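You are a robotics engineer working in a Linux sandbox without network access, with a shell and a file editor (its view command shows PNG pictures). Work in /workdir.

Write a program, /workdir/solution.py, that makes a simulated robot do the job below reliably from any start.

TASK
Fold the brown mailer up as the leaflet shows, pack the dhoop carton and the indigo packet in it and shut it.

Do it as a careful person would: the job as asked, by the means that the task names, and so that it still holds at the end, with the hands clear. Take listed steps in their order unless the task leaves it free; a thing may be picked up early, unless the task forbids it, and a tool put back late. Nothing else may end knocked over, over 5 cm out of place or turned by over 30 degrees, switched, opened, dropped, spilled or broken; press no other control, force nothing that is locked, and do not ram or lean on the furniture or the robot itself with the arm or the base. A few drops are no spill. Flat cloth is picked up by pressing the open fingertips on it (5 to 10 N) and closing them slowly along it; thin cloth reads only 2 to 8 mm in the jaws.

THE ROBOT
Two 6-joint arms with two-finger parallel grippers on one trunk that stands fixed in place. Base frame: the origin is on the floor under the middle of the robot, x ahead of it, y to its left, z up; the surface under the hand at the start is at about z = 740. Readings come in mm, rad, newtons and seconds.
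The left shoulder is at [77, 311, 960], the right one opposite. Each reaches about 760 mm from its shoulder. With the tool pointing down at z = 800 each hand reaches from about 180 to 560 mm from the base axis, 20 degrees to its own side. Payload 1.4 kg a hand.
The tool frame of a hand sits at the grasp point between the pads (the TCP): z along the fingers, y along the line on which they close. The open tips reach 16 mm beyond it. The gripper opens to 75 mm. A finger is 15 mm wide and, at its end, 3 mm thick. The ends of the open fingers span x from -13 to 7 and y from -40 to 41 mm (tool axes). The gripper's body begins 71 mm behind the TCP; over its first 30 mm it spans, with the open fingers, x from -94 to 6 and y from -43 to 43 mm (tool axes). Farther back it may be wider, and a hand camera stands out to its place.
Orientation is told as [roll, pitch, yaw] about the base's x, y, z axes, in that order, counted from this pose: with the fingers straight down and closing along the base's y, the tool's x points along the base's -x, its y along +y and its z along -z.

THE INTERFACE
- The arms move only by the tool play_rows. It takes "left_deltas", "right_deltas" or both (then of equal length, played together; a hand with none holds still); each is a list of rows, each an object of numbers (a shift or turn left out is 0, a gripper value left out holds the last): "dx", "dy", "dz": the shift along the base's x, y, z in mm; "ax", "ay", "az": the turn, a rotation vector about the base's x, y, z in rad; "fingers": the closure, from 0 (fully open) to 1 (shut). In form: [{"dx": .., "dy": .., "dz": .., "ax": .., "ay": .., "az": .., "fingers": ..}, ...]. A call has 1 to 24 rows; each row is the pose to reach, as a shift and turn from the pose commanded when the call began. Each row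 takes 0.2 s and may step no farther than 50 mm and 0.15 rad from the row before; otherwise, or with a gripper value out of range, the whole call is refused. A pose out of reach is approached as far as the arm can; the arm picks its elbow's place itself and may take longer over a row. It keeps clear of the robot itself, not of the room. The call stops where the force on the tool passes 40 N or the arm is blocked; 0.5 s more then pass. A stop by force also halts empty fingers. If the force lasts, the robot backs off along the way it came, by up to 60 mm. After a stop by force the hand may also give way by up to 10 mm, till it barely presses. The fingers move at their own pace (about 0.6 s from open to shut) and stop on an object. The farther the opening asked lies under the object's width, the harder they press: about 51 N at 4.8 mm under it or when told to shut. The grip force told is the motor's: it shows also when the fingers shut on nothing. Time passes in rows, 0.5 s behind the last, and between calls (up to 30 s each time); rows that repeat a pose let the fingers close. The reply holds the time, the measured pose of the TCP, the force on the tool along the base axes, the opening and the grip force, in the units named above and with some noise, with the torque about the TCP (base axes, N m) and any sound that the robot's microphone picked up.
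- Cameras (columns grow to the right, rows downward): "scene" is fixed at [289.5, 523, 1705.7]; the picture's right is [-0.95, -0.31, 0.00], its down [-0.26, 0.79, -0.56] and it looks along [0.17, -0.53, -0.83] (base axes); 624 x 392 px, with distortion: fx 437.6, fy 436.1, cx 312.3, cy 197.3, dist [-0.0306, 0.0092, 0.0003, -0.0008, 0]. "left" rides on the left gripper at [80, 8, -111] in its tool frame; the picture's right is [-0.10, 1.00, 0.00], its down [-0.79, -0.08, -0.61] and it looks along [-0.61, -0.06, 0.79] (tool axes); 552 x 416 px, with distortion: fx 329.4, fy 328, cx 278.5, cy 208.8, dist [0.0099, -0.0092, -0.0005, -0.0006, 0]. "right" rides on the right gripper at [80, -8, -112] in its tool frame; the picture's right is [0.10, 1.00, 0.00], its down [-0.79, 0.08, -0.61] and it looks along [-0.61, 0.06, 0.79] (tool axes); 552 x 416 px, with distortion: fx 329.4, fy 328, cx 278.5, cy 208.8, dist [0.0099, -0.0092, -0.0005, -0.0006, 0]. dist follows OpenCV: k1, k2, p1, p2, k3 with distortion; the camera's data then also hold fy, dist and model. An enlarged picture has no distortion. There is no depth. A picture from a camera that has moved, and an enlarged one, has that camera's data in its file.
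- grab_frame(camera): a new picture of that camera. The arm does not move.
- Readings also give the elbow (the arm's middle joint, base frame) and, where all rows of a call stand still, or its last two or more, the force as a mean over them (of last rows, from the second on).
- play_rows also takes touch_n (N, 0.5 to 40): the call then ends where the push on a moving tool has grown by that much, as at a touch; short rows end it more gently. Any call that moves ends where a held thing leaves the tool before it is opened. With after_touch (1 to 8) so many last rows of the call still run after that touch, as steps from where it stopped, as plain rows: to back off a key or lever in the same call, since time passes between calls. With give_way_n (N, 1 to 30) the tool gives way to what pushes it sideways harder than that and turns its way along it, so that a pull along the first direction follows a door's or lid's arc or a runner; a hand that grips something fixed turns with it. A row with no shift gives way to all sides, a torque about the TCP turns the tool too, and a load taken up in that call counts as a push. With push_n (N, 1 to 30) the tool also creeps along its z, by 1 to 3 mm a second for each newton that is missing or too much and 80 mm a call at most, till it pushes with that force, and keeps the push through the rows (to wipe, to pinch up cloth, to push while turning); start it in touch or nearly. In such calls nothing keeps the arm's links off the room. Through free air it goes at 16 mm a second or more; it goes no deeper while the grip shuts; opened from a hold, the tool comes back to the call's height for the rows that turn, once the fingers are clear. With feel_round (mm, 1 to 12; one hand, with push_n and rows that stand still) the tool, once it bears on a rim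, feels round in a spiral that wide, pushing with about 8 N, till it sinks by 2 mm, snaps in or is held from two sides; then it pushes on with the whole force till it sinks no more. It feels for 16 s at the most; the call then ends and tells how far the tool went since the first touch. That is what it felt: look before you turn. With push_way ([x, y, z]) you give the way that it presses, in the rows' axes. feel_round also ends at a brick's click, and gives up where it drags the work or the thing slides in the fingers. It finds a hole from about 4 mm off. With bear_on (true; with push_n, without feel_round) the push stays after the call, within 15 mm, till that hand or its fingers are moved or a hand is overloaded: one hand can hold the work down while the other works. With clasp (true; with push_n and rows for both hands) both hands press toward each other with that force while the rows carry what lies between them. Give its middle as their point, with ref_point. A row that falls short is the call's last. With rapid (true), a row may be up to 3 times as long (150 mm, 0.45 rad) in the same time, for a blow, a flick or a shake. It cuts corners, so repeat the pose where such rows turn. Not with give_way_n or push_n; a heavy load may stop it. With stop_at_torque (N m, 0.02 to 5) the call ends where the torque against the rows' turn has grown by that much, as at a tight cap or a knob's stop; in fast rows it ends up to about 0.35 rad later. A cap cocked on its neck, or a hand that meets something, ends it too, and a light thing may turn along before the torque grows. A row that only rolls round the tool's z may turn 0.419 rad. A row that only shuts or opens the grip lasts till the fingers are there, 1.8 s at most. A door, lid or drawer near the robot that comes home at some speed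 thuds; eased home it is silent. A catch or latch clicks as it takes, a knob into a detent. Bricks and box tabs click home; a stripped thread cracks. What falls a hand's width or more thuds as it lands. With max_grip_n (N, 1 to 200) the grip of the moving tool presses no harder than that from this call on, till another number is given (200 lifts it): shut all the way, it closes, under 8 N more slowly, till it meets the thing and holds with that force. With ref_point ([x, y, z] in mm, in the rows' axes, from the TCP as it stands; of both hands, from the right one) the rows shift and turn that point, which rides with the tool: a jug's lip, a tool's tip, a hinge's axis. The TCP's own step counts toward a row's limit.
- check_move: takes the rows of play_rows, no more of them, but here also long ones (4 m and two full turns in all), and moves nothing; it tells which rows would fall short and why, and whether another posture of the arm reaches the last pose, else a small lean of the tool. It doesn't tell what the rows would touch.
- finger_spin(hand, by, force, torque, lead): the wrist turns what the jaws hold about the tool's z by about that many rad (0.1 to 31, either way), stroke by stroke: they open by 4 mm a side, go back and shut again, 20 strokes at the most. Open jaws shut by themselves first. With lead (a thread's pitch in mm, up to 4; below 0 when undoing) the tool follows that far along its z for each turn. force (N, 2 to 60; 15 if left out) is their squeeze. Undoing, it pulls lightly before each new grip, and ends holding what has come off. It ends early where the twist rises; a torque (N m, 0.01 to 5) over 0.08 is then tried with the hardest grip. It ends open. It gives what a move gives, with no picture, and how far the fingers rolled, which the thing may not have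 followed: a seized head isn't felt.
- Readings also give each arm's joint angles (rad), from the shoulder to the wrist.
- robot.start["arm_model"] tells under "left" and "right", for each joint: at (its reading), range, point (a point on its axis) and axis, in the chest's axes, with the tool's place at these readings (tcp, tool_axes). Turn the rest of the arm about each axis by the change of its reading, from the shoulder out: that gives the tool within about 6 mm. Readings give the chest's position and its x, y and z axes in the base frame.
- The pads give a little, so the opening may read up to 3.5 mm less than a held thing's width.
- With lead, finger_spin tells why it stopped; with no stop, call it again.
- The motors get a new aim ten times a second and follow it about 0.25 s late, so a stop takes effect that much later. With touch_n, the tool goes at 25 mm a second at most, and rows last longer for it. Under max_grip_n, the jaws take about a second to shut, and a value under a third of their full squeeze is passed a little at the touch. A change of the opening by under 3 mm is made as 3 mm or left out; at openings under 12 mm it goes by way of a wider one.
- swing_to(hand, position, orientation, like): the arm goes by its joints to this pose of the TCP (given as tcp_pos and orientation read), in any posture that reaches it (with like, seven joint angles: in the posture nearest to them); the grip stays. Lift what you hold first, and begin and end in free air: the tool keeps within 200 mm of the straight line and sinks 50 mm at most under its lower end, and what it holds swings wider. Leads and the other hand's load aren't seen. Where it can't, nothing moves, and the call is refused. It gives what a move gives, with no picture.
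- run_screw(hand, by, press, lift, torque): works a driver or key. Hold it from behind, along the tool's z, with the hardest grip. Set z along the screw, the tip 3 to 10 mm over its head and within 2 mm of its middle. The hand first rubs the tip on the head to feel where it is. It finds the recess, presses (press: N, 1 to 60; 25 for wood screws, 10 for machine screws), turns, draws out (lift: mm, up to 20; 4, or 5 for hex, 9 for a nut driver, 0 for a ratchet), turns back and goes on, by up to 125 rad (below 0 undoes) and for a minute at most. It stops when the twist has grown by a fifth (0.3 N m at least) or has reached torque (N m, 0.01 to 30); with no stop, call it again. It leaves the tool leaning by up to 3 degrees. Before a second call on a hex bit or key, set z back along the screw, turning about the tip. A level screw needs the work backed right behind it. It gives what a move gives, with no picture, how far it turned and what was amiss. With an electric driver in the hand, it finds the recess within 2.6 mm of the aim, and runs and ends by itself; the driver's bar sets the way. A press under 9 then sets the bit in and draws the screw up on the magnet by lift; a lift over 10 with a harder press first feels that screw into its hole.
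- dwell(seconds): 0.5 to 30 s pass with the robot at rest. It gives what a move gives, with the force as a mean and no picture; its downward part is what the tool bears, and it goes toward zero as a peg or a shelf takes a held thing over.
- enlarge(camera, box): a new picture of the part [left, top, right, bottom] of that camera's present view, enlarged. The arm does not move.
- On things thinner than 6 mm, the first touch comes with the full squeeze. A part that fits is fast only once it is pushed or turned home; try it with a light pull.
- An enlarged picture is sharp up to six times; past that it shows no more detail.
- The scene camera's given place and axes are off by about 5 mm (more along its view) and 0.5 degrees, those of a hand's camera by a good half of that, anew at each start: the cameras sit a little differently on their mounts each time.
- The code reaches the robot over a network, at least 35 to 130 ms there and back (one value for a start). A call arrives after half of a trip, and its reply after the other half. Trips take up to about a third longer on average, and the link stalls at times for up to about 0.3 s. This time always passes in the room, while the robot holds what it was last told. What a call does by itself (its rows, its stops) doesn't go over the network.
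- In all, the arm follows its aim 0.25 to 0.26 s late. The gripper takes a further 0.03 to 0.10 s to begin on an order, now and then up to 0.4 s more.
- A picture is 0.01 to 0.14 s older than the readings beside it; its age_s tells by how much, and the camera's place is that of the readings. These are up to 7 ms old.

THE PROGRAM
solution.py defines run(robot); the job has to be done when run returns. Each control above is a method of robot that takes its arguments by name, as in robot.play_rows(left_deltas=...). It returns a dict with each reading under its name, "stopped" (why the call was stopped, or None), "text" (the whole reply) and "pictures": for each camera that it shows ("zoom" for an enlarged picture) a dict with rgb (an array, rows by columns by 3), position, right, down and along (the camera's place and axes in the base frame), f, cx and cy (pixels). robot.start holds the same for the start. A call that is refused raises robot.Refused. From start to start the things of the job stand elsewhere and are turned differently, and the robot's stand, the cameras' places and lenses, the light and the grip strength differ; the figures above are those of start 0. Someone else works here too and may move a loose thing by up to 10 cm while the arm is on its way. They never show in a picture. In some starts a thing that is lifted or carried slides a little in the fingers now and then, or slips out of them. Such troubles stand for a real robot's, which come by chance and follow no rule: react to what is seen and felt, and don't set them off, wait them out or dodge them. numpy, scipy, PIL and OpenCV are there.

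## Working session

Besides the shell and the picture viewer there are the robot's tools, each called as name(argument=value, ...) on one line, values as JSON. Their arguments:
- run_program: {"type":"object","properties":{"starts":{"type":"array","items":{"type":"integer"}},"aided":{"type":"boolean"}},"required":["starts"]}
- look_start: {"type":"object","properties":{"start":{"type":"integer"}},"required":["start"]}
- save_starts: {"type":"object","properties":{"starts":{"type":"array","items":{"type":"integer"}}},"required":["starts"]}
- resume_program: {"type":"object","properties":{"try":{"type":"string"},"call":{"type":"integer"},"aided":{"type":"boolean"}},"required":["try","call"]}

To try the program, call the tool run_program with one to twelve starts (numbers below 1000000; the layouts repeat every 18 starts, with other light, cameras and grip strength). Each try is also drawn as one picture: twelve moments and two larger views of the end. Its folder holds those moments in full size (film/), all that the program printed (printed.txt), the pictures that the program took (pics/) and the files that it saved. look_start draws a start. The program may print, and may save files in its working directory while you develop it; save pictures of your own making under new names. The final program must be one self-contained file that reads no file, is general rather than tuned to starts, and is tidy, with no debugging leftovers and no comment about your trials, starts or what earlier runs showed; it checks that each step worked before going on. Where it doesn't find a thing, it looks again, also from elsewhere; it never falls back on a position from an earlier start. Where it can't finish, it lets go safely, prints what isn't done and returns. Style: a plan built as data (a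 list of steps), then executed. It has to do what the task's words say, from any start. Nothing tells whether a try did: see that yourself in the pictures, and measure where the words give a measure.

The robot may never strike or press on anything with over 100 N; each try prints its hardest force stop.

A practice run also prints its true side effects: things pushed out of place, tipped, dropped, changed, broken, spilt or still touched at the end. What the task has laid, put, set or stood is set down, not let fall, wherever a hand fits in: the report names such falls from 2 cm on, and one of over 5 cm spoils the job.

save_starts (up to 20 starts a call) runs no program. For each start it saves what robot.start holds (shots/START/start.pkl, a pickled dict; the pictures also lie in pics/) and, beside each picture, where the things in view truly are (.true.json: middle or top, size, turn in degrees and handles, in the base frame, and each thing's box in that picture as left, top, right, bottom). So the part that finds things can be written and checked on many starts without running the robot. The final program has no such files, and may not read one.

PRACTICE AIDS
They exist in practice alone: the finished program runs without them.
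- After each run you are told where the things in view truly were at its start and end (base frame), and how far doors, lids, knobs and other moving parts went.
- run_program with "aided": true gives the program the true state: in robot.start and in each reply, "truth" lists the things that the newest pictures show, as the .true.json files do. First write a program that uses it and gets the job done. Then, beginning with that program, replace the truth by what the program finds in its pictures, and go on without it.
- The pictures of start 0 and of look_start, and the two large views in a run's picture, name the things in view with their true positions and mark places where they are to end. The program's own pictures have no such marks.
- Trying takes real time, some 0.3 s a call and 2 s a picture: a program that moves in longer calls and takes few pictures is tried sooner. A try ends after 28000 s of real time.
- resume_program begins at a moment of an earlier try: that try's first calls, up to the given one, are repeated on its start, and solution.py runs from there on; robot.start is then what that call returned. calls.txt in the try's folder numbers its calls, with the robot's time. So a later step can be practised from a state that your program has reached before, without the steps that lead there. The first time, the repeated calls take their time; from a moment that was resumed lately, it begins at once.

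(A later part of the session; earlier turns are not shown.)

View /tmp/a.png

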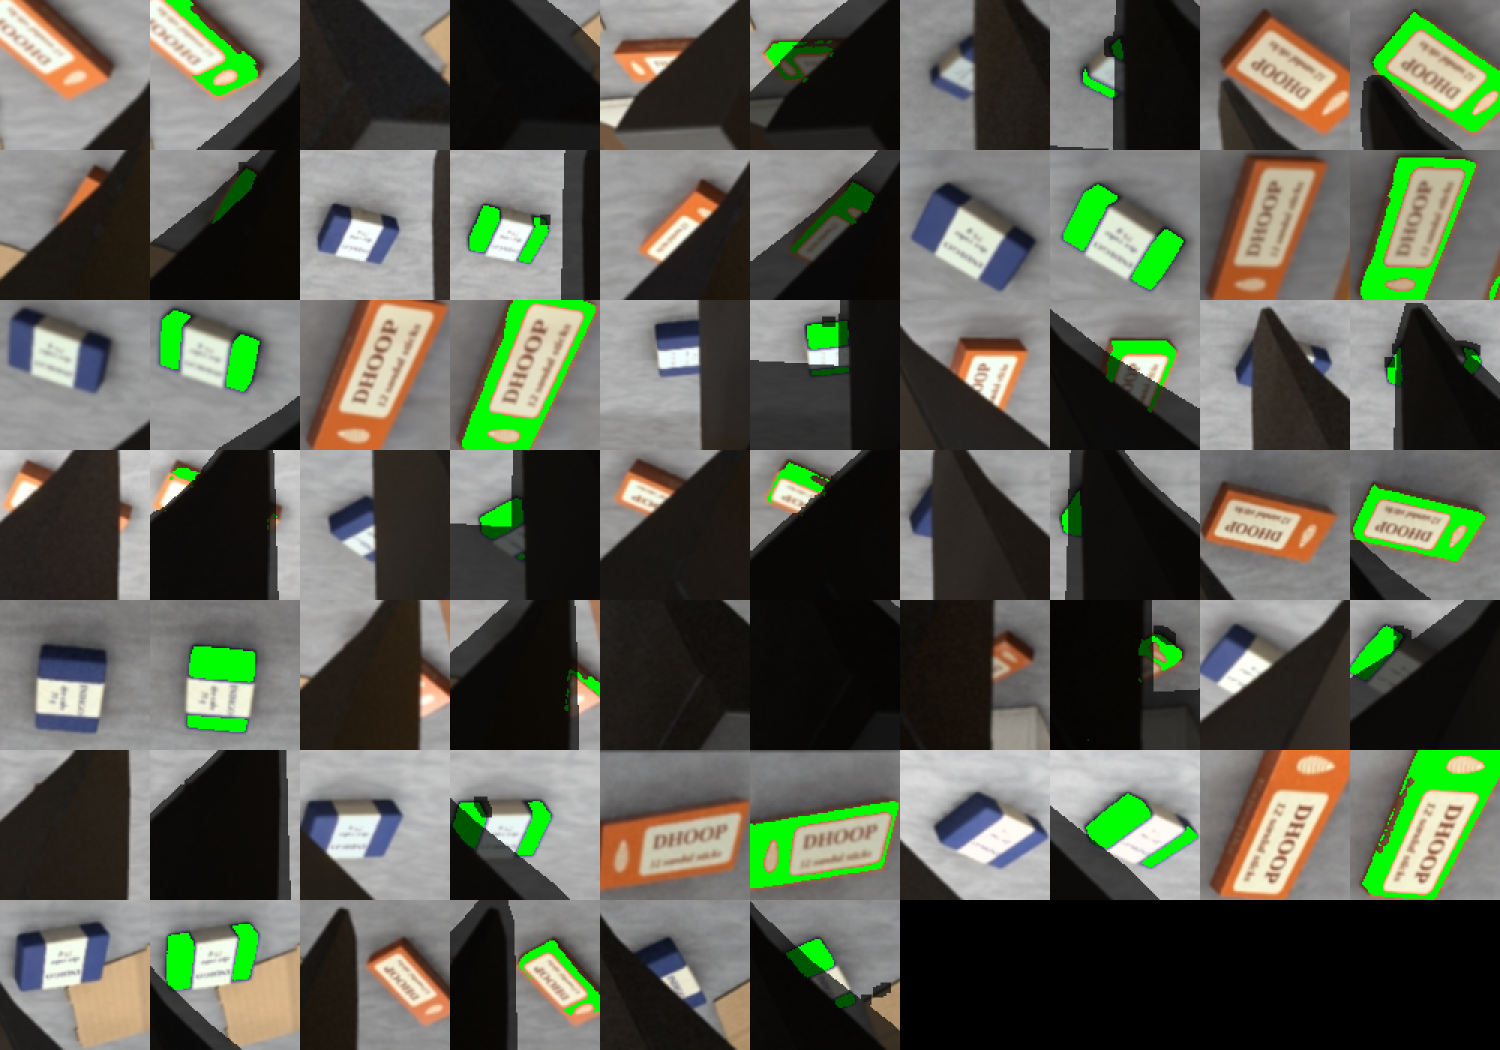

